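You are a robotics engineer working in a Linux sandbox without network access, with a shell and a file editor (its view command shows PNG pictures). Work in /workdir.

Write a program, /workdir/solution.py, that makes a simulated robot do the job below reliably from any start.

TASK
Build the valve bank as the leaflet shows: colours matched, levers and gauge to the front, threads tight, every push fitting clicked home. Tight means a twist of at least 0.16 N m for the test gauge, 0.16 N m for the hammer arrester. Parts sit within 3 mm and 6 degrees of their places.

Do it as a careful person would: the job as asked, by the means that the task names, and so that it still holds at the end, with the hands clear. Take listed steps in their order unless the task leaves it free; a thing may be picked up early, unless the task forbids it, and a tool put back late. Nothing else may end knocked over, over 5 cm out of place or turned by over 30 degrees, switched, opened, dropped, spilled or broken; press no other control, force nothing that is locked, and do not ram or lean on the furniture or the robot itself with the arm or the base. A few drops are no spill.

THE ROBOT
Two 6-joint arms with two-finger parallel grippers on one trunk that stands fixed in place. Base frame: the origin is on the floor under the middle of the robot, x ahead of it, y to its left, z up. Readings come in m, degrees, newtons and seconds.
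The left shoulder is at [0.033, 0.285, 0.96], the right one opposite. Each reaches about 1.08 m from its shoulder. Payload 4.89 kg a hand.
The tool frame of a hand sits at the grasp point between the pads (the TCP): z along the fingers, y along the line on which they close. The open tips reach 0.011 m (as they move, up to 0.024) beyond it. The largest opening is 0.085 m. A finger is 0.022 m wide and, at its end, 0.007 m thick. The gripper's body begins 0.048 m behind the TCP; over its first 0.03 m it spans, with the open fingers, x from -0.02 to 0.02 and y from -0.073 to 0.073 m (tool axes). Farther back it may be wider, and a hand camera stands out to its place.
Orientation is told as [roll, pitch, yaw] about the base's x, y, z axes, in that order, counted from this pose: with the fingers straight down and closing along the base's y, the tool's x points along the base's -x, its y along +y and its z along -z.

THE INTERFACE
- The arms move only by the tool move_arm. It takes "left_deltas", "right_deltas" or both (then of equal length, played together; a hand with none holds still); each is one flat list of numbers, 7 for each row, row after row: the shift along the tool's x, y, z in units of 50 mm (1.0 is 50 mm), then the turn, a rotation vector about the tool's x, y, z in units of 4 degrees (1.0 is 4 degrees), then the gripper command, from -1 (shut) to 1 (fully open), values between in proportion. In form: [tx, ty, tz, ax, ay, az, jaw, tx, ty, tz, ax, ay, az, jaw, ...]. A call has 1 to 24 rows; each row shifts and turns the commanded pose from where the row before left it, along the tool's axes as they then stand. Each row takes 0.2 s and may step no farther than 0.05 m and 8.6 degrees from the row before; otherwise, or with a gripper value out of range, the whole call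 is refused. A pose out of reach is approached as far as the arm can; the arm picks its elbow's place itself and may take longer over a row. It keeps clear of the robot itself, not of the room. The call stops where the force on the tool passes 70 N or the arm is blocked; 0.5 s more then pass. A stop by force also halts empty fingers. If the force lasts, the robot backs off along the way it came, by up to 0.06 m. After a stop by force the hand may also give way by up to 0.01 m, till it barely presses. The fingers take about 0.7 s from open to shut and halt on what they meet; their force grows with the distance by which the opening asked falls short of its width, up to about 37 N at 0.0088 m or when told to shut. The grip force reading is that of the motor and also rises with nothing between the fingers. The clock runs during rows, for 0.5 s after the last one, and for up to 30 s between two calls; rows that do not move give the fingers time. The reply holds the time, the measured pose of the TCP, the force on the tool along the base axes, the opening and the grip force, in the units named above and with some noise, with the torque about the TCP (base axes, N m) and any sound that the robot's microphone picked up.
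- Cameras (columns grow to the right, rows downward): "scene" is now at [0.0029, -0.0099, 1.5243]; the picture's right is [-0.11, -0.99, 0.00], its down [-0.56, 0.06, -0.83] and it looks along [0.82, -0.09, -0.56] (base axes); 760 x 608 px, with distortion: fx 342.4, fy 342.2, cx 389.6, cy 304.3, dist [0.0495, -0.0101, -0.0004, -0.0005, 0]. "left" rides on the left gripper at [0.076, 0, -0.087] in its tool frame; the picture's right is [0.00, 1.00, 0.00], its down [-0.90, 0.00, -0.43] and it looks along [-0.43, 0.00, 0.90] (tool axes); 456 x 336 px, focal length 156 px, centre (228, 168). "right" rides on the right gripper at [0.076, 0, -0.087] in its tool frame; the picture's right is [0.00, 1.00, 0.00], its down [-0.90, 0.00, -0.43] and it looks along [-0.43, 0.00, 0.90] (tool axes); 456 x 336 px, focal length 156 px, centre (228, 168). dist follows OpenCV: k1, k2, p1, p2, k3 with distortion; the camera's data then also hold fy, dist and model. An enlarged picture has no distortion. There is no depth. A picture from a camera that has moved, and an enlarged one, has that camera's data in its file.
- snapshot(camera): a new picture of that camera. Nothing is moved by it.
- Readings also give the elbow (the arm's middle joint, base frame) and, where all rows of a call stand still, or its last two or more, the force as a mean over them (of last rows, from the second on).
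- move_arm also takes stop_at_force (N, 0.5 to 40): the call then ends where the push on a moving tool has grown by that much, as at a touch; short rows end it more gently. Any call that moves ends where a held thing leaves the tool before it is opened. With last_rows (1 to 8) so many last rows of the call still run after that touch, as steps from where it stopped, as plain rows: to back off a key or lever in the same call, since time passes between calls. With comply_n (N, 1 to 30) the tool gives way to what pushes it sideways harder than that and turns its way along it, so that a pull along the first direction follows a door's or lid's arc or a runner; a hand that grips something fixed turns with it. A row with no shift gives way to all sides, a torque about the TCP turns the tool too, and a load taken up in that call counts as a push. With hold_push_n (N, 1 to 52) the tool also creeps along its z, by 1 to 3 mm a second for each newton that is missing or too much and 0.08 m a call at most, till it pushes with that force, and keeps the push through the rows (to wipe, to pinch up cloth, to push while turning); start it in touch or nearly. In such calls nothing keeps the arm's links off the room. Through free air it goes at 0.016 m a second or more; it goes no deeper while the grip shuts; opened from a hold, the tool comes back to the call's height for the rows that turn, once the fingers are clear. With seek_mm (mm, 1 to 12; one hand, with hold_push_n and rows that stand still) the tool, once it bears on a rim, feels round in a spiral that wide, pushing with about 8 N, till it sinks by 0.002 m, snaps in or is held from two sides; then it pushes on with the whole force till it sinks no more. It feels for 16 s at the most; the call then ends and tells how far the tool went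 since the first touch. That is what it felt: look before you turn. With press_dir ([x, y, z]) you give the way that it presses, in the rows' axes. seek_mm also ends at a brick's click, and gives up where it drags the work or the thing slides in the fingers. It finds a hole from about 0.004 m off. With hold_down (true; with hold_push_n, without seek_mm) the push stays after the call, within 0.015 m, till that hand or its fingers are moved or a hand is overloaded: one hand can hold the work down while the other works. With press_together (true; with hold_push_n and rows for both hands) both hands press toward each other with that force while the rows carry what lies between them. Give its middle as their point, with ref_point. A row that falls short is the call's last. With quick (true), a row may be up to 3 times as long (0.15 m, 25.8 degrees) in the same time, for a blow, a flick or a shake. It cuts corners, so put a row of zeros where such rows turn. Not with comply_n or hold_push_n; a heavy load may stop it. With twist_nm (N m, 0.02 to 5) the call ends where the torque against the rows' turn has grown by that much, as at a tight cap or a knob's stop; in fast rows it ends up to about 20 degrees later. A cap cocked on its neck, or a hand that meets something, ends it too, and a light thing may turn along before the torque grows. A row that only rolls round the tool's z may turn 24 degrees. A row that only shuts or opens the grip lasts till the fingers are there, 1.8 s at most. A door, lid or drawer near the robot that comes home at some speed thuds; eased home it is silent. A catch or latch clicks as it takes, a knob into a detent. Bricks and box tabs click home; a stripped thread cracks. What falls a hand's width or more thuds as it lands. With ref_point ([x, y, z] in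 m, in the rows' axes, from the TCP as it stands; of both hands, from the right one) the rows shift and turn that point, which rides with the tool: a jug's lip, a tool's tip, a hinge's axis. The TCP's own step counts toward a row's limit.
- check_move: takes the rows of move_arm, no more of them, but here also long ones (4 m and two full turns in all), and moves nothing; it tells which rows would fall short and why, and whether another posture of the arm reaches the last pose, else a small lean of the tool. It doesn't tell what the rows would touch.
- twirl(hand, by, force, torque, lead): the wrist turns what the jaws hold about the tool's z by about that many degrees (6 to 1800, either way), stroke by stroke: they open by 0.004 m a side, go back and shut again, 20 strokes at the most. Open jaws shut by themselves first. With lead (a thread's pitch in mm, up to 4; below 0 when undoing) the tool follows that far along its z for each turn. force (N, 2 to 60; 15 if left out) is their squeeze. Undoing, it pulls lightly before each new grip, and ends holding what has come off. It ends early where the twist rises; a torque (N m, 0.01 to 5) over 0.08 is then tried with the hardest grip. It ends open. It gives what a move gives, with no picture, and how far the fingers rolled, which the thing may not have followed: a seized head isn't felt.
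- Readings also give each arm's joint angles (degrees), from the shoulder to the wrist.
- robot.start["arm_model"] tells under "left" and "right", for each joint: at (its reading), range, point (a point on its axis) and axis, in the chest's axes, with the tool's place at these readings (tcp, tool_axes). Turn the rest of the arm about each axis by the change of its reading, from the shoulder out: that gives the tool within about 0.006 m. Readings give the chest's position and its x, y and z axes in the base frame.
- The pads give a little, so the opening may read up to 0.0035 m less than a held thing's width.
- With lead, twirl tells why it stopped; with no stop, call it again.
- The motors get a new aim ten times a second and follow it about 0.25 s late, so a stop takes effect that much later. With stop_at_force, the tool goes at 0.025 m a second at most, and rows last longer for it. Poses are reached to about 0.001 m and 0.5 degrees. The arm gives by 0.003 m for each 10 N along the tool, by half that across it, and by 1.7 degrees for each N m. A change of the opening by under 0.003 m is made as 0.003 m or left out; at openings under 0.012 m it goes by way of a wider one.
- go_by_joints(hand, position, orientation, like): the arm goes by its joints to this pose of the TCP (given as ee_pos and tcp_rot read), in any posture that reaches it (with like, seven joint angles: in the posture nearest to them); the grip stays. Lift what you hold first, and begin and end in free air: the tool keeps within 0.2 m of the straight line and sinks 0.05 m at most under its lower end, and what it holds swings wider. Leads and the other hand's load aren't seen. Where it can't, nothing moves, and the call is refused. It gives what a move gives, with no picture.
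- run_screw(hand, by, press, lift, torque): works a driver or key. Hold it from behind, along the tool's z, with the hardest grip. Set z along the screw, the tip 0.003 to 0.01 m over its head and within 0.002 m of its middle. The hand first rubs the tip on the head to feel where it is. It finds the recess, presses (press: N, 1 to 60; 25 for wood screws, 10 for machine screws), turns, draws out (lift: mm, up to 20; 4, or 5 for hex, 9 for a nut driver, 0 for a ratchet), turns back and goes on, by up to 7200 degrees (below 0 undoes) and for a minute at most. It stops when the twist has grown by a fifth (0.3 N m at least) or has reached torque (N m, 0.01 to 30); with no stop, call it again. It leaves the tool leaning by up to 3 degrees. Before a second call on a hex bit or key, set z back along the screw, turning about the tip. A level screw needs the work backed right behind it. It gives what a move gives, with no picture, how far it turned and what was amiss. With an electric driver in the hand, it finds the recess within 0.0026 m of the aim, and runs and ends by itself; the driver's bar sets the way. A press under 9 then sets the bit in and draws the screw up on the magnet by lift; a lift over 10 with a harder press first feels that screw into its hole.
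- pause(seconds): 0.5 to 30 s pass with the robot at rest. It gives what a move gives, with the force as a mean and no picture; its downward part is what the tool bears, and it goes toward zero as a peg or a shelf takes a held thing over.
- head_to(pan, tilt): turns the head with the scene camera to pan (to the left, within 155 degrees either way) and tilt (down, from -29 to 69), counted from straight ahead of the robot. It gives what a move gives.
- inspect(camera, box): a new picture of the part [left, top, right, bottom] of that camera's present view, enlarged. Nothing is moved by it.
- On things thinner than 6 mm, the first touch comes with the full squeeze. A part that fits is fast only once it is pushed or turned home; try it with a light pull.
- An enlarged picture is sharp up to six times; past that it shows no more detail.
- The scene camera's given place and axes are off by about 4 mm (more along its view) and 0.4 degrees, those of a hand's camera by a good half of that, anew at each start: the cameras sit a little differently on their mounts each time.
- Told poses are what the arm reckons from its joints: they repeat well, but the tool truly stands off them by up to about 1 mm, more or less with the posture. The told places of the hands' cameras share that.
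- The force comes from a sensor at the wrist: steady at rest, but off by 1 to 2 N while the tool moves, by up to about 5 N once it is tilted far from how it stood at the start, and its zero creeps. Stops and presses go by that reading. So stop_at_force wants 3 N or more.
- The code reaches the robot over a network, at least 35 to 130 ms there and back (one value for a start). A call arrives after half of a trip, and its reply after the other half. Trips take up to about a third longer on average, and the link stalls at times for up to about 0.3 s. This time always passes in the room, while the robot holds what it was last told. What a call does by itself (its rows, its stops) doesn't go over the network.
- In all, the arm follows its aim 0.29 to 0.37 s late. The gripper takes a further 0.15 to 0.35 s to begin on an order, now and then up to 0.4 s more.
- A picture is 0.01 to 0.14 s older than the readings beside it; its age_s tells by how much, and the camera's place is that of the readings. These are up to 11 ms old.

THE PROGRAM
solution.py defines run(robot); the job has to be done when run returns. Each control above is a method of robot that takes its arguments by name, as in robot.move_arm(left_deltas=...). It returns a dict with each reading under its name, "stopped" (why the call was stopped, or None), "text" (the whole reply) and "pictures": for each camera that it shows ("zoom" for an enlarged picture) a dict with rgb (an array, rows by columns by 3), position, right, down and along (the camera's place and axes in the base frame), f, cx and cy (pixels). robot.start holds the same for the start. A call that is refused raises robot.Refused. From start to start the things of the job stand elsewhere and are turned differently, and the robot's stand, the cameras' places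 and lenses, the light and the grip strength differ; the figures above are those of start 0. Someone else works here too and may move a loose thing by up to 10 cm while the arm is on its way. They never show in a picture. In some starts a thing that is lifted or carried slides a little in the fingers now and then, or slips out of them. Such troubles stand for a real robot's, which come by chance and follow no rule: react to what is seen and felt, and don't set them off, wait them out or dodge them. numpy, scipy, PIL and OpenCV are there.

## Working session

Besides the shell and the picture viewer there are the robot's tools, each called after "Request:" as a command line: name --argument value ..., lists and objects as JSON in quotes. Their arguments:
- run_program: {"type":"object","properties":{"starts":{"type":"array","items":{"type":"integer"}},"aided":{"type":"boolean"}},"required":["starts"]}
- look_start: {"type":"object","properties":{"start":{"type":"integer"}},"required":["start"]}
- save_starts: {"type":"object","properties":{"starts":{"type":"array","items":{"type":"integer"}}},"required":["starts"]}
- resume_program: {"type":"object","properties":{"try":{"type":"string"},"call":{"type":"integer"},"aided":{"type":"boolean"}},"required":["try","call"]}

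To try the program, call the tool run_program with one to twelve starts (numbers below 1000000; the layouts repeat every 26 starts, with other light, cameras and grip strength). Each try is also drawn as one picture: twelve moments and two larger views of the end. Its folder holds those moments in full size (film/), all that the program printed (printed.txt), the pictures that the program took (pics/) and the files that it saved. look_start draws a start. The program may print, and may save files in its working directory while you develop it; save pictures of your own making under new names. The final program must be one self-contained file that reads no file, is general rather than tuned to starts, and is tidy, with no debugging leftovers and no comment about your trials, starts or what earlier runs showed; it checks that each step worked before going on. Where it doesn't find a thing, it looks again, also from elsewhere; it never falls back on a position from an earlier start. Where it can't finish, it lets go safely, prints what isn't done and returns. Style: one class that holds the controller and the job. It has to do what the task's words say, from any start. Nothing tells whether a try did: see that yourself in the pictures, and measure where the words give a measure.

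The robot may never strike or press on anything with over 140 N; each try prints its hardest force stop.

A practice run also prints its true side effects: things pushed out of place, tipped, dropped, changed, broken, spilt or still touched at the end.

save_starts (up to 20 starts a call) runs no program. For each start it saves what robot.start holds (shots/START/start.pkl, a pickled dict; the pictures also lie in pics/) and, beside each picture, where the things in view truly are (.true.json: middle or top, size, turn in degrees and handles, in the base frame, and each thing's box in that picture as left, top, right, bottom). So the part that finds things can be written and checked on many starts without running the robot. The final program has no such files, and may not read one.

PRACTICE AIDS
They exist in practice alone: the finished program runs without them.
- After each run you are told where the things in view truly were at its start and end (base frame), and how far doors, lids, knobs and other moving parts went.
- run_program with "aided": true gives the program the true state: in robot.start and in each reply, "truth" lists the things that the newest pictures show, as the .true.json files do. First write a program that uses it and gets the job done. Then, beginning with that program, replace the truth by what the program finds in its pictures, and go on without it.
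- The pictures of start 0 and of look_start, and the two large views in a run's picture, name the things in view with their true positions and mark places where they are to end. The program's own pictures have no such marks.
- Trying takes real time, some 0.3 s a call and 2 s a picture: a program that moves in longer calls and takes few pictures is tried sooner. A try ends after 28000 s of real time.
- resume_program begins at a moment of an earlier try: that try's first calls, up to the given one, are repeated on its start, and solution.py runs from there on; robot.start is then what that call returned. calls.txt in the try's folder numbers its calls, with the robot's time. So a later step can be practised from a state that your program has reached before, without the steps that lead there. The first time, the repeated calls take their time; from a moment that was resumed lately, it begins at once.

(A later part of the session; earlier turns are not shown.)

```bash
cd /workdir/dev && cat p6*.py
```

```text
# ---------------------------------------------------------------- room for the arms

CRUISE = 0.1  # the least height over the table at which a hand travels
STANDOFF = 0.045  # how far back a hand waits before it goes in to grasp
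HOVER = 0.03  # how far over its seat a part is looked at


def room(hand, pose, opening, things, held=None, enough=0.012):
    """The gaps that a hand, its arm and what it holds leave to the table and to each of some things."""
    bodies = [(gripper(round(opening / MM)), pose)] + ([(held.body, pose @ inverse(held.grasp.pose))] if held else [])
    middles, radii = arm_spheres(hand, pose)
    gaps = [min((middles[:, 2] - radii).min(), *(carry(p, body.corners)[:, 2].min() for body, p in bodies)) - TABLE]
    for thing in things:
        if thing.name in HANDS:
            others, sizes = arm_spheres(thing.name, thing.pose)
            least = (np.linalg.norm(middles[:, None] - others, axis=2) - radii[:, None] - sizes).min() - 0.02
        elif (middles[:, 2] - radii).min() < thing.pose[2, 3] + 2 * thing.body.half.max() + enough:
            least = (clearance(thing.body, carry(inverse(thing.pose), middles)) - radii).min()
        else:
            least = enough
        gaps.append(min(least, *(gap(body, p, thing.body, thing.pose, enough) for body, p in bodies)))
    return np.minimum(gaps, enough)


def crowding(gaps):
    """What it costs to work with these gaps."""
    return np.inf if gaps.min() < 0.8 * MM else 3 * (np.maximum(0, 1 - gaps / (8 * MM)) ** 2).sum()


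def strain(hand, *poses):
    """What it costs to reach all these poses, which is more near the arm's limits."""
    slack = np.min([posture(hand, pose).slack for pose in poses], axis=0)
    return np.where(slack < 5, np.inf, 2 * np.maximum(0, 1 - slack / 30) ** 2)[()]


def way_to(hand, start, goal, opening, things, held=None):
    """The lowest clear way from one tool pose to another, as a list of poses that rests at its corners, or None."""
    gaps = functools.partial(room, hand, opening=opening, things=things, held=held, enough=0.02)
    needed = np.minimum(gaps(start), gaps(goal)) - 1.5 * MM

    def raised(pose, rise, inward):
        lowest = pose[2, 3] - room(hand, pose, opening, [], held, np.inf)[0]
        up = max(0, max(lowest + CRUISE, min(start[2, 3], goal[2, 3])) + rise - pose[2, 3])
        return frame(up * (Z + inward * unit((shoulder(hand) - pose[:3, 3]) * [1, 1, 0]))) @ pose

    for rise, inward in itertools.product((0, 0.03, 0.06, 0.1, 0.14, 0.19, 0.25, 0.32), (0, 0.5, 1.2)):
        stations = [start, raised(start, rise, inward), raised(goal, rise, inward), goal]
        legs = [route(hand, a, b) for a, b in zip(stations, stations[1:]) if not np.allclose(a, b)]
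        path = [pose for leg in legs for pose in leg + leg[-1:]] + [goal]
        if posture(hand, np.array(path)).slack.min() > min(2, posture(hand, start).slack - 2):
            halves = [frame((a[:3, 3] + b[:3, 3]) / 2, b[:3, :3]) for a, b in zip([start] + path, path)]
            if all((gaps(pose) >= needed).all() for pose in path + halves):
                return path
    return None


def lookouts(hand, mount, spot, things):
    """Two tool poses from which a hand's camera sees a spot well, one from each side, or fewer."""
    away, poses = unit((spot - shoulder(hand)) * [1, 1, 0]), []
    marks = spot + 0.012 * np.vstack([np.eye(3), -np.eye(3)[:2]])
    for side in (-1, 1):
        options = []
        for tilt, distance, roll in itertools.product((0, 15, 30, 45), (0.11, 0.14, 0.18, 0.22), (60, 100, 25, 140)):
            z = away * np.sin(np.radians(tilt)) - Z * np.cos(np.radians(tilt))
            options.append((tilt / 30 + distance * 12 + abs(roll - 70) / 50, rolled(hand, spot - distance * z, z, side * roll)))
        least, best = np.inf, None
        for cost, pose in sorted(options, key=lambda option: option[0]):
            cost += strain(hand, pose)
            if cost < least and room(hand, pose, FULL_OPENING, things, enough=0.02).min() >= 0.02:
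                eye = (pose @ mount)[:3, 3]
                hidden = [hides(t.body, carry(inverse(t.pose), marks), carry(inverse(t.pose), eye)) for t in things]
                cost += 4 * np.any(hidden, axis=0).mean()
                if cost < least:
                    least, best = cost, pose
        poses += [best] * (best is not None)
    return poses


# ---------------------------------------------------------------- grasps, and chains of them from table to seat

def family(width, cost, heights, azimuths, tilts, depths=(0.016,), before=(np.eye(4),), aside=0):
    """Grasps as grasp_at gives them, with heights in mm, moved aside along the closing line and then by each of before."""
    return [Record(pose=at @ grasp_at(height * MM, azimuth, tilt, depth) @ shift(y=aside * np.sign(180 - azimuth)),
                   width=width * MM, cost=cost + 120 * (depth - depths[0]))
            for at, height, azimuth, tilt, depth in itertools.product(before, heights, azimuths, tilts, depths)]


def low_grasps(width, floor):
    """Grasps from above on a low round part, with the lowest corner of the pads at a height (mm) near its axis."""
    grasps = []
    for tilt in spread(0, 8, 16, 24, 32, 40, 48, 56):
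        slant = np.sin(np.radians(abs(tilt)))
        inset = min(11, 2.2 / max(slant, 0.01))
        pose = grasp_at((floor + inset * slant) * MM, 0, tilt, tip_reach(width * MM)) @ shift(x=np.sign(tilt) * (inset - 11) * MM)
        grasps.append(Record(pose=pose, width=width * MM, cost=0))
    return grasps


def spread(*angles):
    return sorted({sign * a for a in angles for sign in (-1, 1)})


@functools.lru_cache(maxsize=None)
def grasps_of(kind):
    """The ways to hold a kind of part. For a round part only those at azimuth 0 are listed."""
    top, side, bottom = spread(0, 8, 16, 24, 32, 42), spread(60, 75, 90, 105, 120), spread(150, 180)
    if kind == "gauge":
        rim = [shift(z=0.046) @ turn(X, a) for a in range(0, 360, 15)]
        grasps = (family(20, 0, [46], (90, 270), range(-135, 136, 15), (0.022, 0.03, 0.036))
                  + family(50, 0, [0], (0, 180), (45, 60, 75, 90, 105, 120, 135), (0.017, 0.020), rim))
    elif kind == "valve":
        along, across = [a + b for a in (0, 180) for b in (-18, 0, 18)], [a + b for a in (90, 270) for b in (-20, 0, 20)]
        ends = [shift(z=0.028) @ turn(Z, a) @ turn(X, 90) for a in range(0, 360, 15)]
        grasps = (family(25.2, 0, [46], along, top) + family(27, 0.3, (12, 28), along, side + bottom)
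                  + family(37.5, 0.8, [28], across, side, (0.016, 0.019), aside=5 * MM)
                  + family(37.5, 1.5, [42], across, top, aside=5 * MM)
                  + family(25.2, 1, [2], range(0, 360, 15), spread(90, 115), (0.016, 0.019))
                  + family(56.1, 2.5, [0], [0], spread(90), (0.013,), ends))
    elif kind == "arrester":
        grasps = (family(26.6, 0, [74], [0], top) + family(26.6, 0, (42, 52, 62), [0], side, (0.016, 0.020))
                  + family(26.6, 0.5, (33, 72, 80), [0], side, (0.016, 0.020)))
    elif kind == "tube":
        grasps = family(16, 0, [58], [0], top) + family(16, 0.3, (15, 37), [0], side, (0.019,))
    elif kind == "stop":
        grasps = low_grasps(25.3, 6) + family(25.3, 1, [10], [0], side + bottom, (0.018,))
    else:
        grasps = low_grasps(25.1, 2.5) + family(25.1, 1, [11], [0], side, (0.018,))
    body = BODIES.get(kind) or BODIES[f"red {kind}"]
    return [g for g in grasps if all(gap(gripper(round(g.width / MM) + 4), g.pose @ shift(z=-back), body, np.eye(4), 0) == 0
                                     for back in (0, 0.012, 0.024))]


@functools.lru_cache(maxsize=None)
def symmetries(kind, step):
    """The turns that leave a kind of part as it is."""
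    turns = [np.eye(4)] if kind in ("valve", "gauge") else [turn(Z, a) for a in range(0, 360, step)]
    if kind in ("tube", "cover"):
        half = (BODIES.get(kind) or BODIES["red tube"]).half[2]
        turns += [shift(z=half) @ turn(Y, 180) @ shift(z=-half) @ t for t in turns]
    return np.array(turns)


def cheapest(options, extra, count):
    """The few options with the least cost, after adding an extra that is slow to work out."""
    chosen = []
    for option in sorted(options, key=lambda o: o.cost):
        if option.cost >= (chosen[-1].cost if len(chosen) == count else np.inf):
            break
        option.cost += extra(option)
        if option.cost < np.inf:
            chosen = sorted(chosen + [option], key=lambda o: o.cost)[:count]
    return chosen


def stances(hand, grasp, thing, purpose):
    """The ways in which an arm can reach a grasp on a part, either where it lies or in its seat."""
    twins = symmetries(kind_of(thing.name), 15)
    tools = thing.pose @ twins @ grasp.pose
    lean = np.degrees(np.arccos(np.clip(-tools[:, 2, 2], -1, 1)))
    usable = lean <= {"pick": 62, "push": 45, "screw": 4}[purpose]
    if not usable.any():
        return []
    twins, tools, lean = twins[usable], tools[usable], lean[usable]
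    if purpose == "pick":
        reached = [tools @ shift(z=-STANDOFF), shift(z=STANDOFF) @ tools]
    else:
        reached = [shift(z=thing.travel + HOVER) @ tools]
        reached += [tools @ turn(Z, a) for a in range(10, 191, 10) if purpose == "screw"]
    costs = (lean / 35) ** 2 + strain(hand, tools, *reached) + abs(posture(hand, tools).roll) / 400
    return [Record(hand=hand, grasp=grasp, twin=twin, tool=tool, cost=cost, back=-tool[:3, 2] if purpose == "pick" else Z)
            for twin, tool, cost in zip(twins, tools, costs) if cost < np.inf]


def picks_of(part):
    return [s for hand in HANDS for grasp in grasps_of(kind_of(part.name)) for s in stances(hand, grasp, part, "pick")]


def tightness(stance, things):
    """What the things round a stance add to its cost. Chooses how far the fingers open there."""
    least, width = np.inf, stance.grasp.width
    shut = crowding(room(stance.hand, stance.tool, width, things))
    for extra in (0.018, 0.012, 0.007) if shut < np.inf else ():
        gaps = np.min([room(stance.hand, frame(stance.back * way) @ stance.tool, width + extra, things)
                       for way in (0, 0.02, STANDOFF)], axis=0)
        cost = (shut + crowding(gaps)) / 2 + 60 * (0.018 - extra)
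        if cost < least:
            least, stance.opening = cost, width + extra
        if crowding(gaps) < shut + 0.3:
            break
    return least


def easiest(options, things):
    """The stance that costs least among the things round it, or None."""
    return next(iter(cheapest(options, lambda stance: tightness(stance, things), 1)), None)


def set_downs(hand, part, site, things):
    """The stances in which a held part comes to rest on the freest spots in front of the manifold."""
    spots = carry(site, [(x, y, 0) for x in (-0.14, -0.12) for y in np.arange(-0.45, 0.45, 0.03)])
    free = np.min([clearance(t.body, carry(inverse(t.pose), spots + 0.01 * Z)) for t in things], axis=0)
    costs = 60 * np.maximum(0, 0.07 - free) + 4 * abs(spots[:, 1] - 0.08 * SIDE[hand])
    steady = [(rest, headings) for rest, headings in resting_poses(part.name) if part.name not in PORTS or rest[2, 2] < 0.1]
    options = []
    for spot, (rank, (rest, headings)) in itertools.product(np.argsort(costs)[:3], enumerate(steady)):
        poses = np.array([frame(spots[spot]) @ turn(Z, h) @ frame(-carry(rest, part.body.middle)) @ rest for h in headings])
        for pose in grounded(part.body, poses, [], 0):
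            for stance in stances(hand, part.grasp, placed(part.name, part.body, pose), "pick"):
                stance.cost += costs[spot] + 3 * rank + 2 * pose[0, 2]
                stance.tool = shift(z=MM) @ stance.tool
                options.append(stance)
    return options


def meeting(kind, giver, given, taken, site, things):
    """Where and how the other hand best takes a part over, or None. Given and taken are the two grasps."""
    pairs = []
    for twin in symmetries(kind, 45):
        relative = inverse(given.pose) @ twin @ taken.pose
        between = angle(relative[:3, 2], Z)
        if between > 55:
            pairs.append(Record(twin=twin, relative=relative, cost=(max(0, between - 90) / 60) ** 2))

    def squeeze(pair):
        giving, taking = (gripper(round(g.width / MM) + 14) for g in (given, taken))
        return crowding(np.array([min(gap(giving, np.eye(4), taking, pair.relative @ shift(z=back), 0.008)
                                      for back in (0, -0.02, -0.045))]))

    places = [(shift(site[0] + ahead, 0, TABLE + height) @ turn(Y, -pitch) @ turn(Z, swivel), 6 * (height - 0.13) - 4 * (ahead + 0.1))
              for pitch, swivel, ahead, height in itertools.product((0, 25, 50, 75), spread(0, 25, 50), (-0.1, -0.14), (0.13, 0.19, 0.26))] if pairs else []

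    def reach(pair):
        inner = aimed(carry(inverse(given.pose), [0, 0, 0.03]), Z + pair.relative[:3, 2] + 0.01 * X, Z - pair.relative[:3, 2])
        tools = np.array([p for p, _ in places]) @ aimed(np.zeros(3), -Z, -SIDE[giver] * Y) @ inverse(inner)
        takers = tools @ pair.relative
        costs = (strain(giver, tools, tools @ shift(z=-0.06)) + strain(other(giver), takers, takers @ shift(z=-0.07))
                 + [cost for _, cost in places])
        options = [Record(tool=tool, taker=taker, cost=cost) for tool, taker, cost in zip(tools, takers, costs)]

        def cramped(option):
            giving = placed(giver, gripper(round(given.width / MM)), option.tool)
            clear = [room(giver, option.tool, given.width, things, enough=0.025).min() >= 0.025,
                     room(other(giver), option.taker, taken.width, things, enough=0.025).min() >= 0.025,
                     room(other(giver), option.taker, taken.width, [giving]).min() > 0]
            return 0 if all(clear) else np.inf

        pair.place = next(iter(cheapest(options, cramped, 1)), None)
        return pair.place.cost if pair.place else np.inf

    return next(iter(cheapest(cheapest(pairs, squeeze, 3), reach, 1)), None)


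def plan_chain(starts, seat, site, things):
    """The cheapest chain of grasps that brings a part to its seat, handing it over where need be, or None.
    A start is a stance to pick it up by, or just the hand and grasp that hold it. Each later link has
    its hand and grasp, the meeting at which it begins and the link before it; the last has its stance."""
    kind, toll = kind_of(seat.name), 9
    relays = [g for g in grasps_of(kind) if abs(g.pose[2, 2]) < 0.55 and g.cost < 0.4 and g.width < 0.03][::3]
    queue, order, settled, endings, givers = [], itertools.count(), set(), {}, [0] * 4

    def still_to_pay(hand, grasp):
        if (hand, id(grasp)) not in endings:
            endings[hand, id(grasp)] = stances(hand, grasp, seat, seat.joint)
        return min([s.cost for s in endings[hand, id(grasp)]], default=toll)

    def queue_up(step, link, ahead):
        if link.cost + ahead < np.inf:
            heapq.heappush(queue, (link.cost + ahead, next(order), step, link))

    for start in starts:
        link = Record(hand=start.hand, grasp=start.grasp, cost=start.cost + start.grasp.cost, before=None, pick=start)
        queue_up("pick" if hasattr(start, "tool") else "hold", link, still_to_pay(link.hand, link.grasp))
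    while queue:
        _, _, step, link = heapq.heappop(queue)
        key = link.hand, id(link.grasp)
        if step == "done":
            return link
        if step == "seat":
            link.cost += tightness(link.stance, things)
            queue_up("done", link, 0)
        elif key in settled:
            continue
        elif step == "hold":
            settled.add(key)
            for stance in endings[key]:
                queue_up("seat", Record(**{**vars(link), "cost": link.cost + stance.cost, "stance": stance}), 0)
            depth = len(links_of(link))
            if givers[depth] < (0, 24, 12, 0)[depth]:
                givers[depth] += 1
                queue_up("give", Record(hand=link.hand, grasp=None, cost=link.cost, giver=link), toll)
        elif step == "give":
            taker = other(link.hand)
            for grasp in grasps_of(kind):
                if still_to_pay(taker, grasp) < toll or not link.giver.before and any(grasp is g for g in relays):
                    queue_up("meet", Record(hand=taker, grasp=grasp, cost=link.cost + toll + grasp.cost, before=link.giver),
                             still_to_pay(taker, grasp))
        else:
            if step == "pick":
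                link.cost += tightness(link.pick, things)
            else:
                link.meeting = meeting(kind, link.before.hand, link.before.grasp, link.grasp, site, things)
                link.cost += link.meeting.cost if link.meeting else np.inf
            queue_up("hold", link, still_to_pay(link.hand, link.grasp))
    return None


def links_of(link):
    return links_of(link.before) + [link] if link else []
```

```bash
cd /workdir/dev && cat p7*.py
```

```text
# ---------------------------------------------------------------- the robot and its job

PARTS = [seat.name for step in leaflet_steps(np.eye(4)) for seat in step]
CAMERA_PLAY = {"scene": [4, 4, 6, 0.4, 0.4, 0.4], **dict.fromkeys(HANDS, [2.5, 2.5, 3, 0.25, 0.25, 0.25])}
GIVE = 0.3 * MM  # how far the arm yields to a newton along the tool


class Trouble(Exception):
    """A step did not turn out as it should."""


class ValveBank:
    """Drives the robot and builds the valve bank."""

    def __init__(self, robot):
        self.robot, self.readings, self.snapped = robot, robot.start, False
        self.opening, self.held = dict.fromkeys(HANDS, FULL_OPENING), dict.fromkeys(HANDS)
        self.cameras = {name: Record(mount=np.eye(4), grey=None, play=CAMERA_PLAY[name], wide=picture)
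                        for name, picture in robot.start["pictures"].items()}
        for hand in HANDS:
            self.cameras[hand].place = inverse(self.pose(hand)) @ told_pose(self.cameras[hand].wide)
        self.site, self.steps = None, []
        self.fixtures, self.loose, self.last_seen, self.shifted = [], [], {}, set()

    # -------- readings

    def pose(self, hand):
        axes = Rotation.from_euler("xyz", self.readings[f"{hand}_tcp_rot"], degrees=True).as_matrix()
        return frame(self.readings[f"{hand}_ee_pos"], axes @ DOWN)

    def force(self, hand):
        return np.array(self.readings.get(f"{hand}_mean force", self.readings[f"{hand}_force"]))

    def twist(self, hand):
        return self.readings[f"{hand}_moment"][2]

    def width(self, hand):
        return self.readings[f"{hand}_gripper_width"]

    # -------- what is where

    def built(self):
        return [seat for step in self.steps for seat in step if seat.state != "empty"]

    def in_hand(self, hand):
        part = self.held[hand]
        return [placed(part.name, part.body, self.pose(hand) @ inverse(part.grasp.pose))] if part else []

    def standing(self, but=None):
        """Everything that stands on the table."""
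        return [thing for thing in self.fixtures + self.built() + self.loose if thing is not but]

    def obstacles(self, hand, but=None):
        """Everything that a hand has to keep clear of."""
        partner = other(hand)
        arm = placed(partner, gripper(round(self.width(partner) / MM)), self.pose(partner))
        return self.standing(but) + [arm] + self.in_hand(partner)

    def missing(self):
        """The names of the parts whose whereabouts are unknown."""
        known = Counter(part.name for part in self.built() + self.loose + list(filter(None, self.held.values())))
        return list((Counter(PARTS) - known).elements())

    # -------- moving

    def call(self, control, **arguments):
        try:
            self.readings = getattr(self.robot, control)(**arguments)
        except self.robot.Refused as refusal:
            raise Trouble(f"{control} was refused: {refusal}") from refusal
        self.snapped |= any(sound in str(self.readings.get("heard")) for sound in ("snap", "click"))
        for hand, part in self.held.items():
            if part and self.width(hand) < 5 * MM:
                self.last_seen[part.name] = middle_of(self.in_hand(hand)[0])
                self.held[hand] = None
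                raise Trouble(f"the {part.name} slipped out of the fingers")

    def play(self, paths, **options):
        """Move each hand through its list of poses. Gives the reason if the move was stopped."""
        count, rows = max(map(len, paths.values())), {}
        for hand, path in paths.items():
            poses = [self.pose(hand)] + path + path[-1:] * (count - len(path))
            jaw = 2 * min(1, self.opening[hand] / FULL_OPENING) - 1
            rows[f"{hand}_deltas"] = [[*(inverse(a) @ b)[:3, 3] / 0.05, *rotation_between(a, b) / 4, jaw]
                                      for a, b in zip(poses, poses[1:])]
        for first in range(0, count, 24):
            self.call("move_arm", **{key: np.ravel(r[first:first + 24]).tolist() for key, r in rows.items()}, **options)
            if self.readings["stopped"]:
                return self.readings["stopped"]
        return None

    def glide(self, hand, goal, pace=0.02, **options):
        """Move a hand in a straight line. Gives the reason if the move was stopped."""
        return self.play({hand: line(self.pose(hand), goal, pace)}, **options)

    def settle(self, hand, goal, reach=0.02):
        """Bring a hand to a near pose, exactly so for the point that lies reach beyond its TCP."""
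        for _ in range(4):
            if self.play({hand: line(self.pose(hand), goal, 0.015) + [goal]}):
                raise Trouble(f"the {hand} hand was stopped near its goal")
            miss = carry(self.pose(hand), reach * Z) - carry(goal, reach * Z)
            if np.linalg.norm(miss) < 0.45 * MM and np.linalg.norm(rotation_between(self.pose(hand), goal)) < 0.6:
                return

    def travel(self, hand, goal, opening=FULL_OPENING):
        """Move a hand to a far pose, round whatever is in the way. Empty fingers take this opening."""
        part = self.held[hand]
        if not part:
            self.opening[hand] = opening
        span = self.width(hand) if part else opening
        path = way_to(hand, self.pose(hand), goal, span, self.obstacles(hand), part)
        if path is None:
            raise Trouble(f"the {hand} hand has no clear way")
        if self.play({hand: path}):
            raise Trouble(f"the {hand} hand was stopped on its way")

    def park(self, *hands):
        """Take hands out of the way of each other and of the head's view."""
        for hand in hands:
            goal = frame((0.45, 0.41 * SIDE[hand], 1.3), DOWN)
            if np.linalg.norm(self.pose(hand)[:3, 3] - goal[:3, 3]) > 0.03:
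                self.travel(hand, goal)

    def set_fingers(self, hand, opening):
        self.opening[hand] = opening
        self.play({hand: [self.pose(hand)]})

    def let_go(self, hand, opening, back):
        """Open the fingers and draw the hand back."""
        self.held[hand] = None
        self.set_fingers(hand, opening)
        if self.glide(hand, frame(back) @ self.pose(hand)):
            raise Trouble(f"the {hand} hand was stopped as it drew back")

    # -------- looking

    def enlargement(self, name, spot, radius):
        """A picture of one camera that shows this far to either side of a spot."""
        wide = self.cameras[name].wide
        eye = self.pose(name) @ self.cameras[name].place if name in HANDS else told_pose(wide)
        x, y, z = carry(inverse(eye), spot)
        size = np.array(wide["rgb"].shape[1::-1])
        half = size / 2 * np.clip(2 * wide["f"] * radius / z / size[0], 1 / 6, 1)
        middle = np.clip([wide["cx"] + wide["f"] * x / z, wide["cy"] + wide["f"] * y / z], half, size - half)
        box = np.round([*middle - half, *middle + half]).astype(int).tolist()
        return self.robot.inspect(camera=name, box=box)["pictures"]["zoom"]

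    def glance(self, name, spot, radius):
        """A view round a spot, blind where the robot itself shows."""
        view = make_view(self.enlargement(name, spot, radius), self.cameras[name])
        for hand in HANDS:
            shade(view.blind, view, gripper(round(self.width(hand) / MM)).solids, self.pose(hand), 3)
        return view

    def overview(self, pan=0, tilt=42):
        """The head's view of the whole table, with both hands parked."""
        self.park(*HANDS)
        self.call("head_to", pan=pan, tilt=tilt)
        self.cameras["scene"].wide = self.robot.snapshot(camera="scene")["pictures"]["scene"]
        tiles = [self.enlargement("scene", (0.815, y, 0.76), 0.29) for y in (0.44, 0.09, -0.24, -0.56)]
        return make_view(joined(tiles), self.cameras["scene"])

    def worktop(self):
        """The corners of the part of the table on which things may be."""
        return carry(self.site, [(x, y, 0) for x in (-0.197, 0.42) for y in (-0.592, 0.592)])

    def find_manifold(self):
        """Find the manifold and, by it, how each camera sits on its mount. Gives the head's view."""
        ahead = np.array([(x, y, TABLE) for x in (0.6, 1.1) for y in (-0.6, 0.6)])
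        for pan, tilt in ((0, 42), (8, 38), (-8, 46)):
            overview = self.overview(pan, tilt)
            rough = search("manifold", MANIFOLD, [overview], [], ahead)
            if rough and rough.trust > 0.5:
                break
        else:
            raise Trouble("the manifold was not found")
        views = []
        for roll, height in ((-110, 0.19), (0, 0.16), (110, 0.19)):
            goals = {h: rolled(h, carry(rough.pose, (-0.01, 0.15 * SIDE[h], height)), -Z, roll) for h in HANDS}
            if self.play({h: route(h, self.pose(h), goals[h]) + [goals[h]] * 2 for h in HANDS}):
                raise Trouble("the hands were stopped over the manifold")
            views += [self.glance(h, carry(rough.pose, (-0.01, 0.12 * SIDE[h], 0.03)), 0.18) for h in HANDS]
        guesses = [shift(x * MM, y * MM) @ rough.pose for x, y in itertools.product((-16, -8, 0, 8, 16), repeat=2)]
        pose = max((fit(MANIFOLD, g, views, [20, 20, 0.01, 0.01, 0.01, 3], (6, 4, 3)) for g in guesses), key=lambda f: f[1])[0]
        pose, _ = calibrate(MANIFOLD, pose, views, (7, 6, 5, 4, 3, 2, 1.5))
        overview.camera.mount = inverse(overview.told) @ pose @ inverse(rough.pose) @ overview.told
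        self.site, confirmed = calibrate(MANIFOLD, pose, [overview] + views, (3, 2, 2, 1.5, 1, 0.8))
        if np.median(confirmed) < 0.4:
            raise Trouble("the cameras don't agree on the manifold")
        bare = carry(self.site, [(x, y, 0) for x in (-0.16, -0.13, -0.1, -0.08, 0.09, 0.11) for y in np.arange(-0.45, 0.2, 0.01)])
        for camera in self.cameras.values():
            camera.grey = np.median(np.vstack([tones_at(v, bare) for v in [overview] + views if v.camera is camera]), axis=0)
        overview.paints = {}
        return overview

    def survey(self, view):
        """Note the boards and the leaflet, and add the missing parts that the head's view shows. Gives those parts."""
        self.fixtures = [placed("manifold", MANIFOLD, self.site), placed("wall", WALL, self.site)]
        for name, body in (("rack", RACK), ("holder", HOLDER), ("leaflet", LEAFLET)):
            self.fixtures += filter(None, [find_fixture(name, body, view, self.fixtures + self.built(), self.worktop())])
        found = find_parts(self.missing(), [view], self.standing(), self.worktop())
        self.loose += found
        return found

    def examine(self, spot, radius=0.07):
        """Look at a patch of the table from two sides and take stock of the parts on it."""
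        hands = sorted(HANDS, key=lambda h: np.linalg.norm(shoulder(h) - spot))
        plans = ((h, lookouts(h, self.cameras[h].place, spot, self.standing())) for h in hands)
        hand, poses = next(((h, poses) for h, poses in plans if len(poses) == 2), (None, None))
        if hand is None:
            return
        self.park(other(hand))
        views = []
        for pose in poses[::1 if posture(hand, self.pose(hand)).roll < 0 else -1]:
            self.travel(hand, pose)
            views.append(self.glance(hand, spot, radius + 0.025))

        def apart(part):
            return np.linalg.norm((middle_of(part) - spot)[:2])

        expected = [part for part in self.loose if apart(part) < radius]
        self.loose = [part for part in self.loose if apart(part) >= radius]
        patch = np.array([[*spot[:2], TABLE] + radius * heading(a) for a in range(0, 360, 45)])
        found = find_parts(self.missing(), views, self.standing(), patch, expected, least=0.7)
        self.loose += found
        for part in expected:
            self.last_seen[part.name] = middle_of(part)
            free = all(gap(part.body, part.pose, t.body, t.pose) > -2 * MM for t in found)
            if apart(part) > radius / 2 and free and part.name in self.missing():
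                self.loose.append(part)

    def find_missing(self):
        """Search for the missing parts with the head, and then patch by patch with the hands' cameras."""
        for part in self.survey(self.overview()):
            self.examine(middle_of(part))
        spots = list(carry(self.site, [(x, y, 0.02) for x in (-0.1, 0.06, 0.22) for y in np.linspace(-0.5, 0.5, 7)]))
        rack = next((middle_of(t) for t in self.fixtures if t.name == "rack"), self.site[:3, 3])
        while spots and self.missing():
            likely = self.last_seen.get(self.missing()[0], rack)
            spots.sort(key=lambda spot: np.linalg.norm(spot - likely))
            self.examine(spots.pop(0), 0.115)

    def locate(self, name):
        """A loose part of this name, freshly seen from close by."""
        for _ in range(4):
            if not any(part.name == name for part in self.loose):
                self.find_missing()
            spot = next((middle_of(part) for part in self.loose if part.name == name), None)
            if spot is None:
                break
            self.examine(spot)
            for part in self.loose:
                if part.name == name and np.linalg.norm(middle_of(part) - spot) < 0.035:
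                    return part
            if self.missing():
                self.find_missing()
        raise Trouble(f"the {name} was not found")

    def look_at_held(self, hand, view):
        """Measure how a part sits in the fingers, where it may have slid or turned."""
        part, tool = self.held[hand], self.pose(hand)
        pads, fits = tip_reach(self.width(hand)) - 0.01, []
        for x, z, pitch in itertools.product((0, -4, 4, -8, 8), (0, -4, 4, 8), (0, -10, 10)):
            guess = tool @ shift(x * MM, 0, pads + z * MM) @ turn(Y, pitch) @ shift(z=-pads) @ inverse(part.grasp.pose)
            pose, confirmed = fit(part.body, guess, [view], [2, 2, 2, 4, 4, 4], (3, 2, 1.3, 0.8))
            fits.append((confirmed - 0.003 * (abs(x) + abs(z) + abs(pitch)), confirmed, pose))
        _, confirmed, pose = max(fits, key=lambda f: f[0])
        if confirmed > 0.35:
            part.grasp.pose = inverse(unspun(part.name, pose, self.in_hand(hand)[0].pose)) @ tool
        return confirmed > 0.35

    def look_at_bank(self, hand, spot, but=None):
        """Views of a spot on the bank by a hand and by the head, made to agree on where the bank is.
        Also gives the shift from where the hand is told to be to where it stands against the bank."""
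        views = [self.glance(hand, spot, 0.075), self.glance("scene", spot, 0.1)]
        if self.held[hand] and not self.look_at_held(hand, views[0]):
            self.put_aside(hand)
            raise Trouble("the part in the hand could not be made out")
        bank = self.fixtures[:1] + [seat for seat in self.built() if seat is not but]
        shifts = [register(view, bank, self.in_hand(hand) + [but] * bool(but)) for view in views]
        return views, shifts[0]

    # -------- taking, passing on and laying down

    def take(self, hand, part, grasp, goal):
        """Go in from the standoff and shut the fingers on a part."""
        self.settle(hand, goal @ shift(z=-STANDOFF + 0.01))
        self.glide(hand, goal, stop_at_force=5)
        if (inverse(goal) @ self.pose(hand))[2, 3] < -2 * MM:
            self.glide(hand, goal @ shift(z=-STANDOFF))
            raise Trouble(f"the fingers met something at the {part.name}")
        self.glide(hand, goal)
        opening = self.opening[hand]
        self.set_fingers(hand, 0)
        if abs(self.width(hand) - grasp.width) > 4 * MM:
            self.let_go(hand, opening, -STANDOFF * goal[:3, 2])
            raise Trouble(f"the fingers did not shut properly on the {part.name}")
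        self.held[hand] = Record(name=part.name, body=part.body, grasp=Record(pose=grasp.pose, width=grasp.width, cost=0))

    def pick(self, stance, part):
        hand = stance.hand
        self.park(other(hand))
        self.travel(hand, stance.tool @ shift(z=-STANDOFF), stance.opening)
        view = self.glance(hand, middle_of(part), 0.06)
        part.pose, confirmed = fit(part.body, part.pose, [view], [2, 2, 0.4, 0.5, 0.5, 2], blockers=self.standing(part))
        if confirmed < 0.4:
            raise Trouble(f"the {part.name} is no longer where it was")
        self.take(hand, part, stance.grasp, part.pose @ stance.twin @ stance.grasp.pose)
        self.loose = [thing for thing in self.loose if thing is not part]
        if self.glide(hand, shift(z=STANDOFF) @ self.pose(hand), 0.01):
            raise Trouble(f"the {part.name} did not come up freely")

    def hand_over(self, link):
        """Pass the held part to the hand and grasp of a link."""
        taker, giver, place = link.hand, link.before.hand, link.meeting.place
        part = self.held[giver]
        self.park(taker)
        self.travel(giver, place.tool)
        planned = part.grasp.pose
        if not self.look_at_held(giver, self.glance(giver, middle_of(self.in_hand(giver)[0]), 0.06)):
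            self.put_aside(giver)
            raise Trouble("the part in the hand could not be made out")
        if differ(planned, part.grasp.pose, 2.5 * MM, 5):
            return
        self.travel(taker, place.taker @ shift(z=-STANDOFF), link.grasp.width + 0.014)
        thing = self.in_hand(giver)[0]
        pose, confirmed = fit(part.body, thing.pose, [self.glance(taker, middle_of(thing), 0.06)], [1.5, 1.5, 1.5, 1, 1, 1])
        self.take(taker, part, link.grasp, (pose if confirmed > 0.4 else thing.pose) @ link.meeting.twin @ link.grasp.pose)
        self.let_go(giver, part.grasp.width + 0.014, -0.06 * self.pose(giver)[:3, 2])

    def put_aside(self, hand):
        """Lay the held part down on a free spot in front of the manifold."""
        part = self.held[hand]
        options = set_downs(hand, part, self.site, self.standing())
        stance = easiest(options, self.standing())
        if stance is None:
            stance = Record(tool=rolled(hand, carry(self.site, (-0.12, 0, 0.07)), -Z, 0), opening=FULL_OPENING, back=Z)
        self.park(other(hand))
        self.travel(hand, shift(z=HOVER) @ stance.tool)
        self.glide(hand, shift(z=-0.05) @ stance.tool, stop_at_force=4)
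        self.loose += self.in_hand(hand)
        self.let_go(hand, stance.opening, STANDOFF * stance.back)

    def move_aside(self, part):
        """Take a part from where it is to a free spot, if it can be picked up. Tells whether it could."""
        stance = easiest(picks_of(part), self.standing(part))
        if stance:
            self.pick(stance, part)
            self.put_aside(stance.hand)
        return stance is not None

    def fetch_early(self):
        """Bring forward the small parts that would be hard to get at once the bank stands before them."""
        bank = self.fixtures + [seat for step in self.steps[:4] for seat in step]
        for spot in [middle_of(part) for part in self.loose if part.name in ("cover", "stop")
                     and getattr(easiest(picks_of(part), bank), "cost", np.inf) > 2.5]:
            self.examine(spot)
            for part in [t for t in self.loose if t.name in ("cover", "stop") and np.linalg.norm(middle_of(t) - spot) < 0.02]:
                self.move_aside(part)

    def fetch(self, seat):
        """Pick a part up for a seat, or else make that possible by moving it or its nearest neighbour."""
        part = self.locate(seat.name)
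        links = links_of(plan_chain(picks_of(part), seat, self.site[:3, 3], self.standing(part)))
        roundabout = len(links) > 1 and part.pose[2, 2] > 0.9 and seat.joint == "push" and id(seat) not in self.shifted
        if links and not roundabout:
            return self.pick(links[0].pick, part)
        self.shifted.add(id(seat))
        near = [t for t in self.loose if gap(t.body, t.pose, part.body, part.pose) < 0.03]
        if not any(map(self.move_aside, sorted(near, key=lambda t: np.linalg.norm(middle_of(t) - middle_of(part))))):
            raise Trouble(f"the {seat.name} can't be picked up")

    # -------- fitting

    def mount(self, stance, seat):
        """Bring the held part over its seat, line it up by sight and put it in."""
        hand, part = stance.hand, self.held[stance.hand]
        planned = part.grasp.pose = stance.twin @ part.grasp.pose
        self.park(other(hand))
        self.travel(hand, shift(z=seat.travel + HOVER) @ stance.tool)
        views, offset = self.look_at_bank(hand, carry(seat.pose, (seat.travel + HOVER / 2) * Z))
        if differ(planned, part.grasp.pose, 3 * MM, 4):
            return
        pose, _ = fit(part.body, offset @ self.in_hand(hand)[0].pose, views, [1, 1, 1, 1.5, 1.5, 3], (1.5, 1, 0.7, 0.6))
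        part.grasp.pose = inverse(pose) @ self.pose(hand)
        home = seat.pose @ part.grasp.pose
        self.settle(hand, shift(z=seat.travel + 2.5 * MM) @ home, -part.grasp.pose[2, 3] / home[2, 2])
        rest = self.force(hand)
        self.snapped = False
        self.glide(hand, shift(z=-2 * MM) @ home, 0.004, stop_at_force=4)
        if self.pose(hand)[2, 3] - home[2, 3] > seat.travel - 3 * MM:
            self.glide(hand, shift(z=seat.travel + HOVER) @ home)
            raise Trouble(f"the {seat.name} landed on the rim of its seat")
        if seat.joint == "screw":
            self.screw_in(hand, seat, home)
        else:
            self.push_in(hand, home, rest, 45 if seat.clicks else 8)
        seat.state, seat.fast = "set", self.snapped or not seat.clicks or seat.joint == "screw"
        self.let_go(hand, stance.opening, (seat.travel + HOVER) * Z)

    def push_in(self, hand, home, rest, limit):
        """Push down in small steps, yielding sideways, till something snaps, the fingers slide or the force is at its limit."""
        for _ in range(24):
            load, left = self.force(hand) - rest, self.pose(hand)[2, 3] - home[2, 3]
            if self.snapped and left < 2 * MM or left < -3 * MM or load[2] > limit:
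                break
            self.play({hand: [frame([*load[:2] * GIVE / 3, -1.6 * MM]) @ self.pose(hand)]})
        self.glide(hand, shift(z=max(0, self.force(hand)[2] - rest[2] - 2) * GIVE) @ self.pose(hand))

    def screw_in(self, hand, seat, home):
        """Turn a part in by half turns till the twist rises, then in small steps till it is tight."""
        def wound(tool, degrees):
            return seat.pose @ turn(Z, -degrees) @ inverse(seat.pose) @ tool

        start = aimed([*seat.pose[:2, 3], home[2, 3] + 2 * MM], -Z, home[:3, 0])
        rest, turned, tightening = self.twist(hand), 0, 0
        for _ in range(60):
            if turned > (188 if tightening else 90):
                part, self.held[hand] = self.held[hand], None
                self.set_fingers(hand, 2 * part.body.half[1] + 0.022)
                self.play({hand: [self.pose(hand) @ turn(Z, -a) for a in np.linspace(20, 180, 9)]})
                turned = turned - 180 if tightening else 0
                self.settle(hand, wound(start, turned))
                self.set_fingers(hand, 0)
                self.held[hand] = part
            if tightening:
                self.play({hand: [wound(self.pose(hand), 2)]})
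                tightening += 1
                if self.twist(hand) - rest > 0.4 or tightening > 24:
                    break
            else:
                stroke = [wound(self.pose(hand), a) for a in np.linspace(0, 180, 23)[1:]]
                tightening = int(bool(self.play({hand: stroke}, hold_push_n=4, twist_nm=0.12)))
            turned = (rotation_between(start, self.pose(hand))[2] + 45) % 360 - 45
        if self.twist(hand) - rest < 0.2:
            raise Trouble(f"the {seat.name} did not come tight")

    def press(self, seat):
        """Push a part home from above with the fingertips."""
        top, opening = seat.body.corners[:, 2].max(), 0.012 if kind_of(seat.name) == "valve" else 0
        grasps = [Record(pose=grasp_at(top, azimuth, tilt, tip_reach(opening)), width=opening)
                  for azimuth in range(0, 360, 30) for tilt in spread(0, 8, 16)]
        options = [s for hand in HANDS for grasp in grasps for s in stances(hand, grasp, seat, "push")]
        for stance in options:
            stance.cost += angle(stance.tool[:3, 2], -Z) / 4
        stance = easiest(options, self.standing(seat))
        if stance is None:
            raise Trouble(f"no hand can press on the {seat.name}")
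        hand = stance.hand
        self.park(other(hand))
        self.travel(hand, shift(z=seat.travel + 0.01) @ stance.tool, opening)
        self.settle(hand, shift(z=seat.travel) @ stance.tool)
        rest, self.snapped = self.force(hand), False
        self.glide(hand, shift(z=-4 * MM) @ stance.tool, 0.004, stop_at_force=4)
        self.push_in(hand, stance.tool, rest, 55)
        seat.fast = True
        self.let_go(hand, opening, STANDOFF * Z)
        self.set_fingers(hand, FULL_OPENING)

    def check(self, seat):
        """See whether a part sits home in its seat, and press it in if it doesn't yet."""
        hand = min(HANDS, key=lambda h: np.linalg.norm(self.pose(h)[:3, 3] - seat.pose[:3, 3]))
        views, _ = self.look_at_bank(hand, middle_of(seat), seat)
        guesses = [shift(z=rise) @ seat.pose for rise in np.arange(0, min(seat.travel, 0.02), 2.5 * MM)]
        pose, confirmed = max((fit(seat.body, g, views, [1, 1, 2, 2, 2, 8], blockers=self.standing(seat)) for g in guesses),
                              key=lambda f: f[1])
        if confirmed < 0.3:
            seat.state = "empty"
            raise Trouble(f"the {seat.name} is not on its seat")
        if seat.joint == "push" and seat.clicks and (not seat.fast or pose[2, 3] - seat.pose[2, 3] > 1.2 * MM):
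            return self.press(seat)
        if differ(seat.pose, unspun(seat.name, pose, seat.pose), 2.5 * MM, 5):
            raise Trouble(f"the {seat.name} sits askew")
        seat.state = "done"

    # -------- the job

    def advance(self, seat):
        """Do the next thing that brings a seat nearer to being filled."""
        hand = next((h for h in HANDS if self.held[h]), None)
        if seat.state == "set":
            return self.check(seat)
        if hand is None:
            return self.fetch(seat)
        holding = Record(hand=hand, grasp=self.held[hand].grasp, cost=0)
        wanted = self.held[hand].name == seat.name
        links = links_of(plan_chain([holding], seat, self.site[:3, 3], self.standing())) if wanted else []
        if not links:
            self.put_aside(hand)
        elif len(links) > 1:
            self.hand_over(links[1])
        else:
            self.mount(links[0].stance, seat)

    def complete(self, step):
        """Fill the seats of a step, beginning with parts that stand upright. A seat that gives trouble waits its turn."""
        upright = {part.name for part in self.loose if part.pose[2, 2] > 0.9}
        queue = sorted(step, key=lambda seat: seat.name not in upright)
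        for _ in range(20 + 10 * len(step)):
            queue = [seat for seat in queue if seat.state != "done"]
            if not queue:
                return
            try:
                self.advance(queue[0])
            except Trouble as trouble:
                print(f"Trying again, as {trouble}.")
                if queue[0].state == "empty" and not any(self.held.values()):
                    queue.append(queue.pop(0))
        raise Trouble(f"the {queue[0].name} could not be fitted")

    def build(self):
        try:
            overview = self.find_manifold()
            self.steps = leaflet_steps(self.site)
            self.survey(overview)
            if self.missing():
                self.find_missing()
            self.fetch_early()
            for step in self.steps:
                self.complete(step)
        except Trouble as trouble:
            print(f"Giving up, as {trouble}.")
        self.withdraw()
        undone = [seat.name for step in self.steps for seat in step if seat.state != "done"] if self.steps else PARTS
        print(f"Not done: {', '.join(undone)}." if undone else "The valve bank is built.")

    def withdraw(self):
        """Lay down whatever is still held and take the hands away."""
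        for hand in HANDS:
            try:
                if self.held[hand]:
                    self.put_aside(hand)
                self.park(hand)
            except Trouble as trouble:
                print(f"The {hand} hand could not withdraw, as {trouble}.")


def run(robot):
    ValveBank(robot).build()
```

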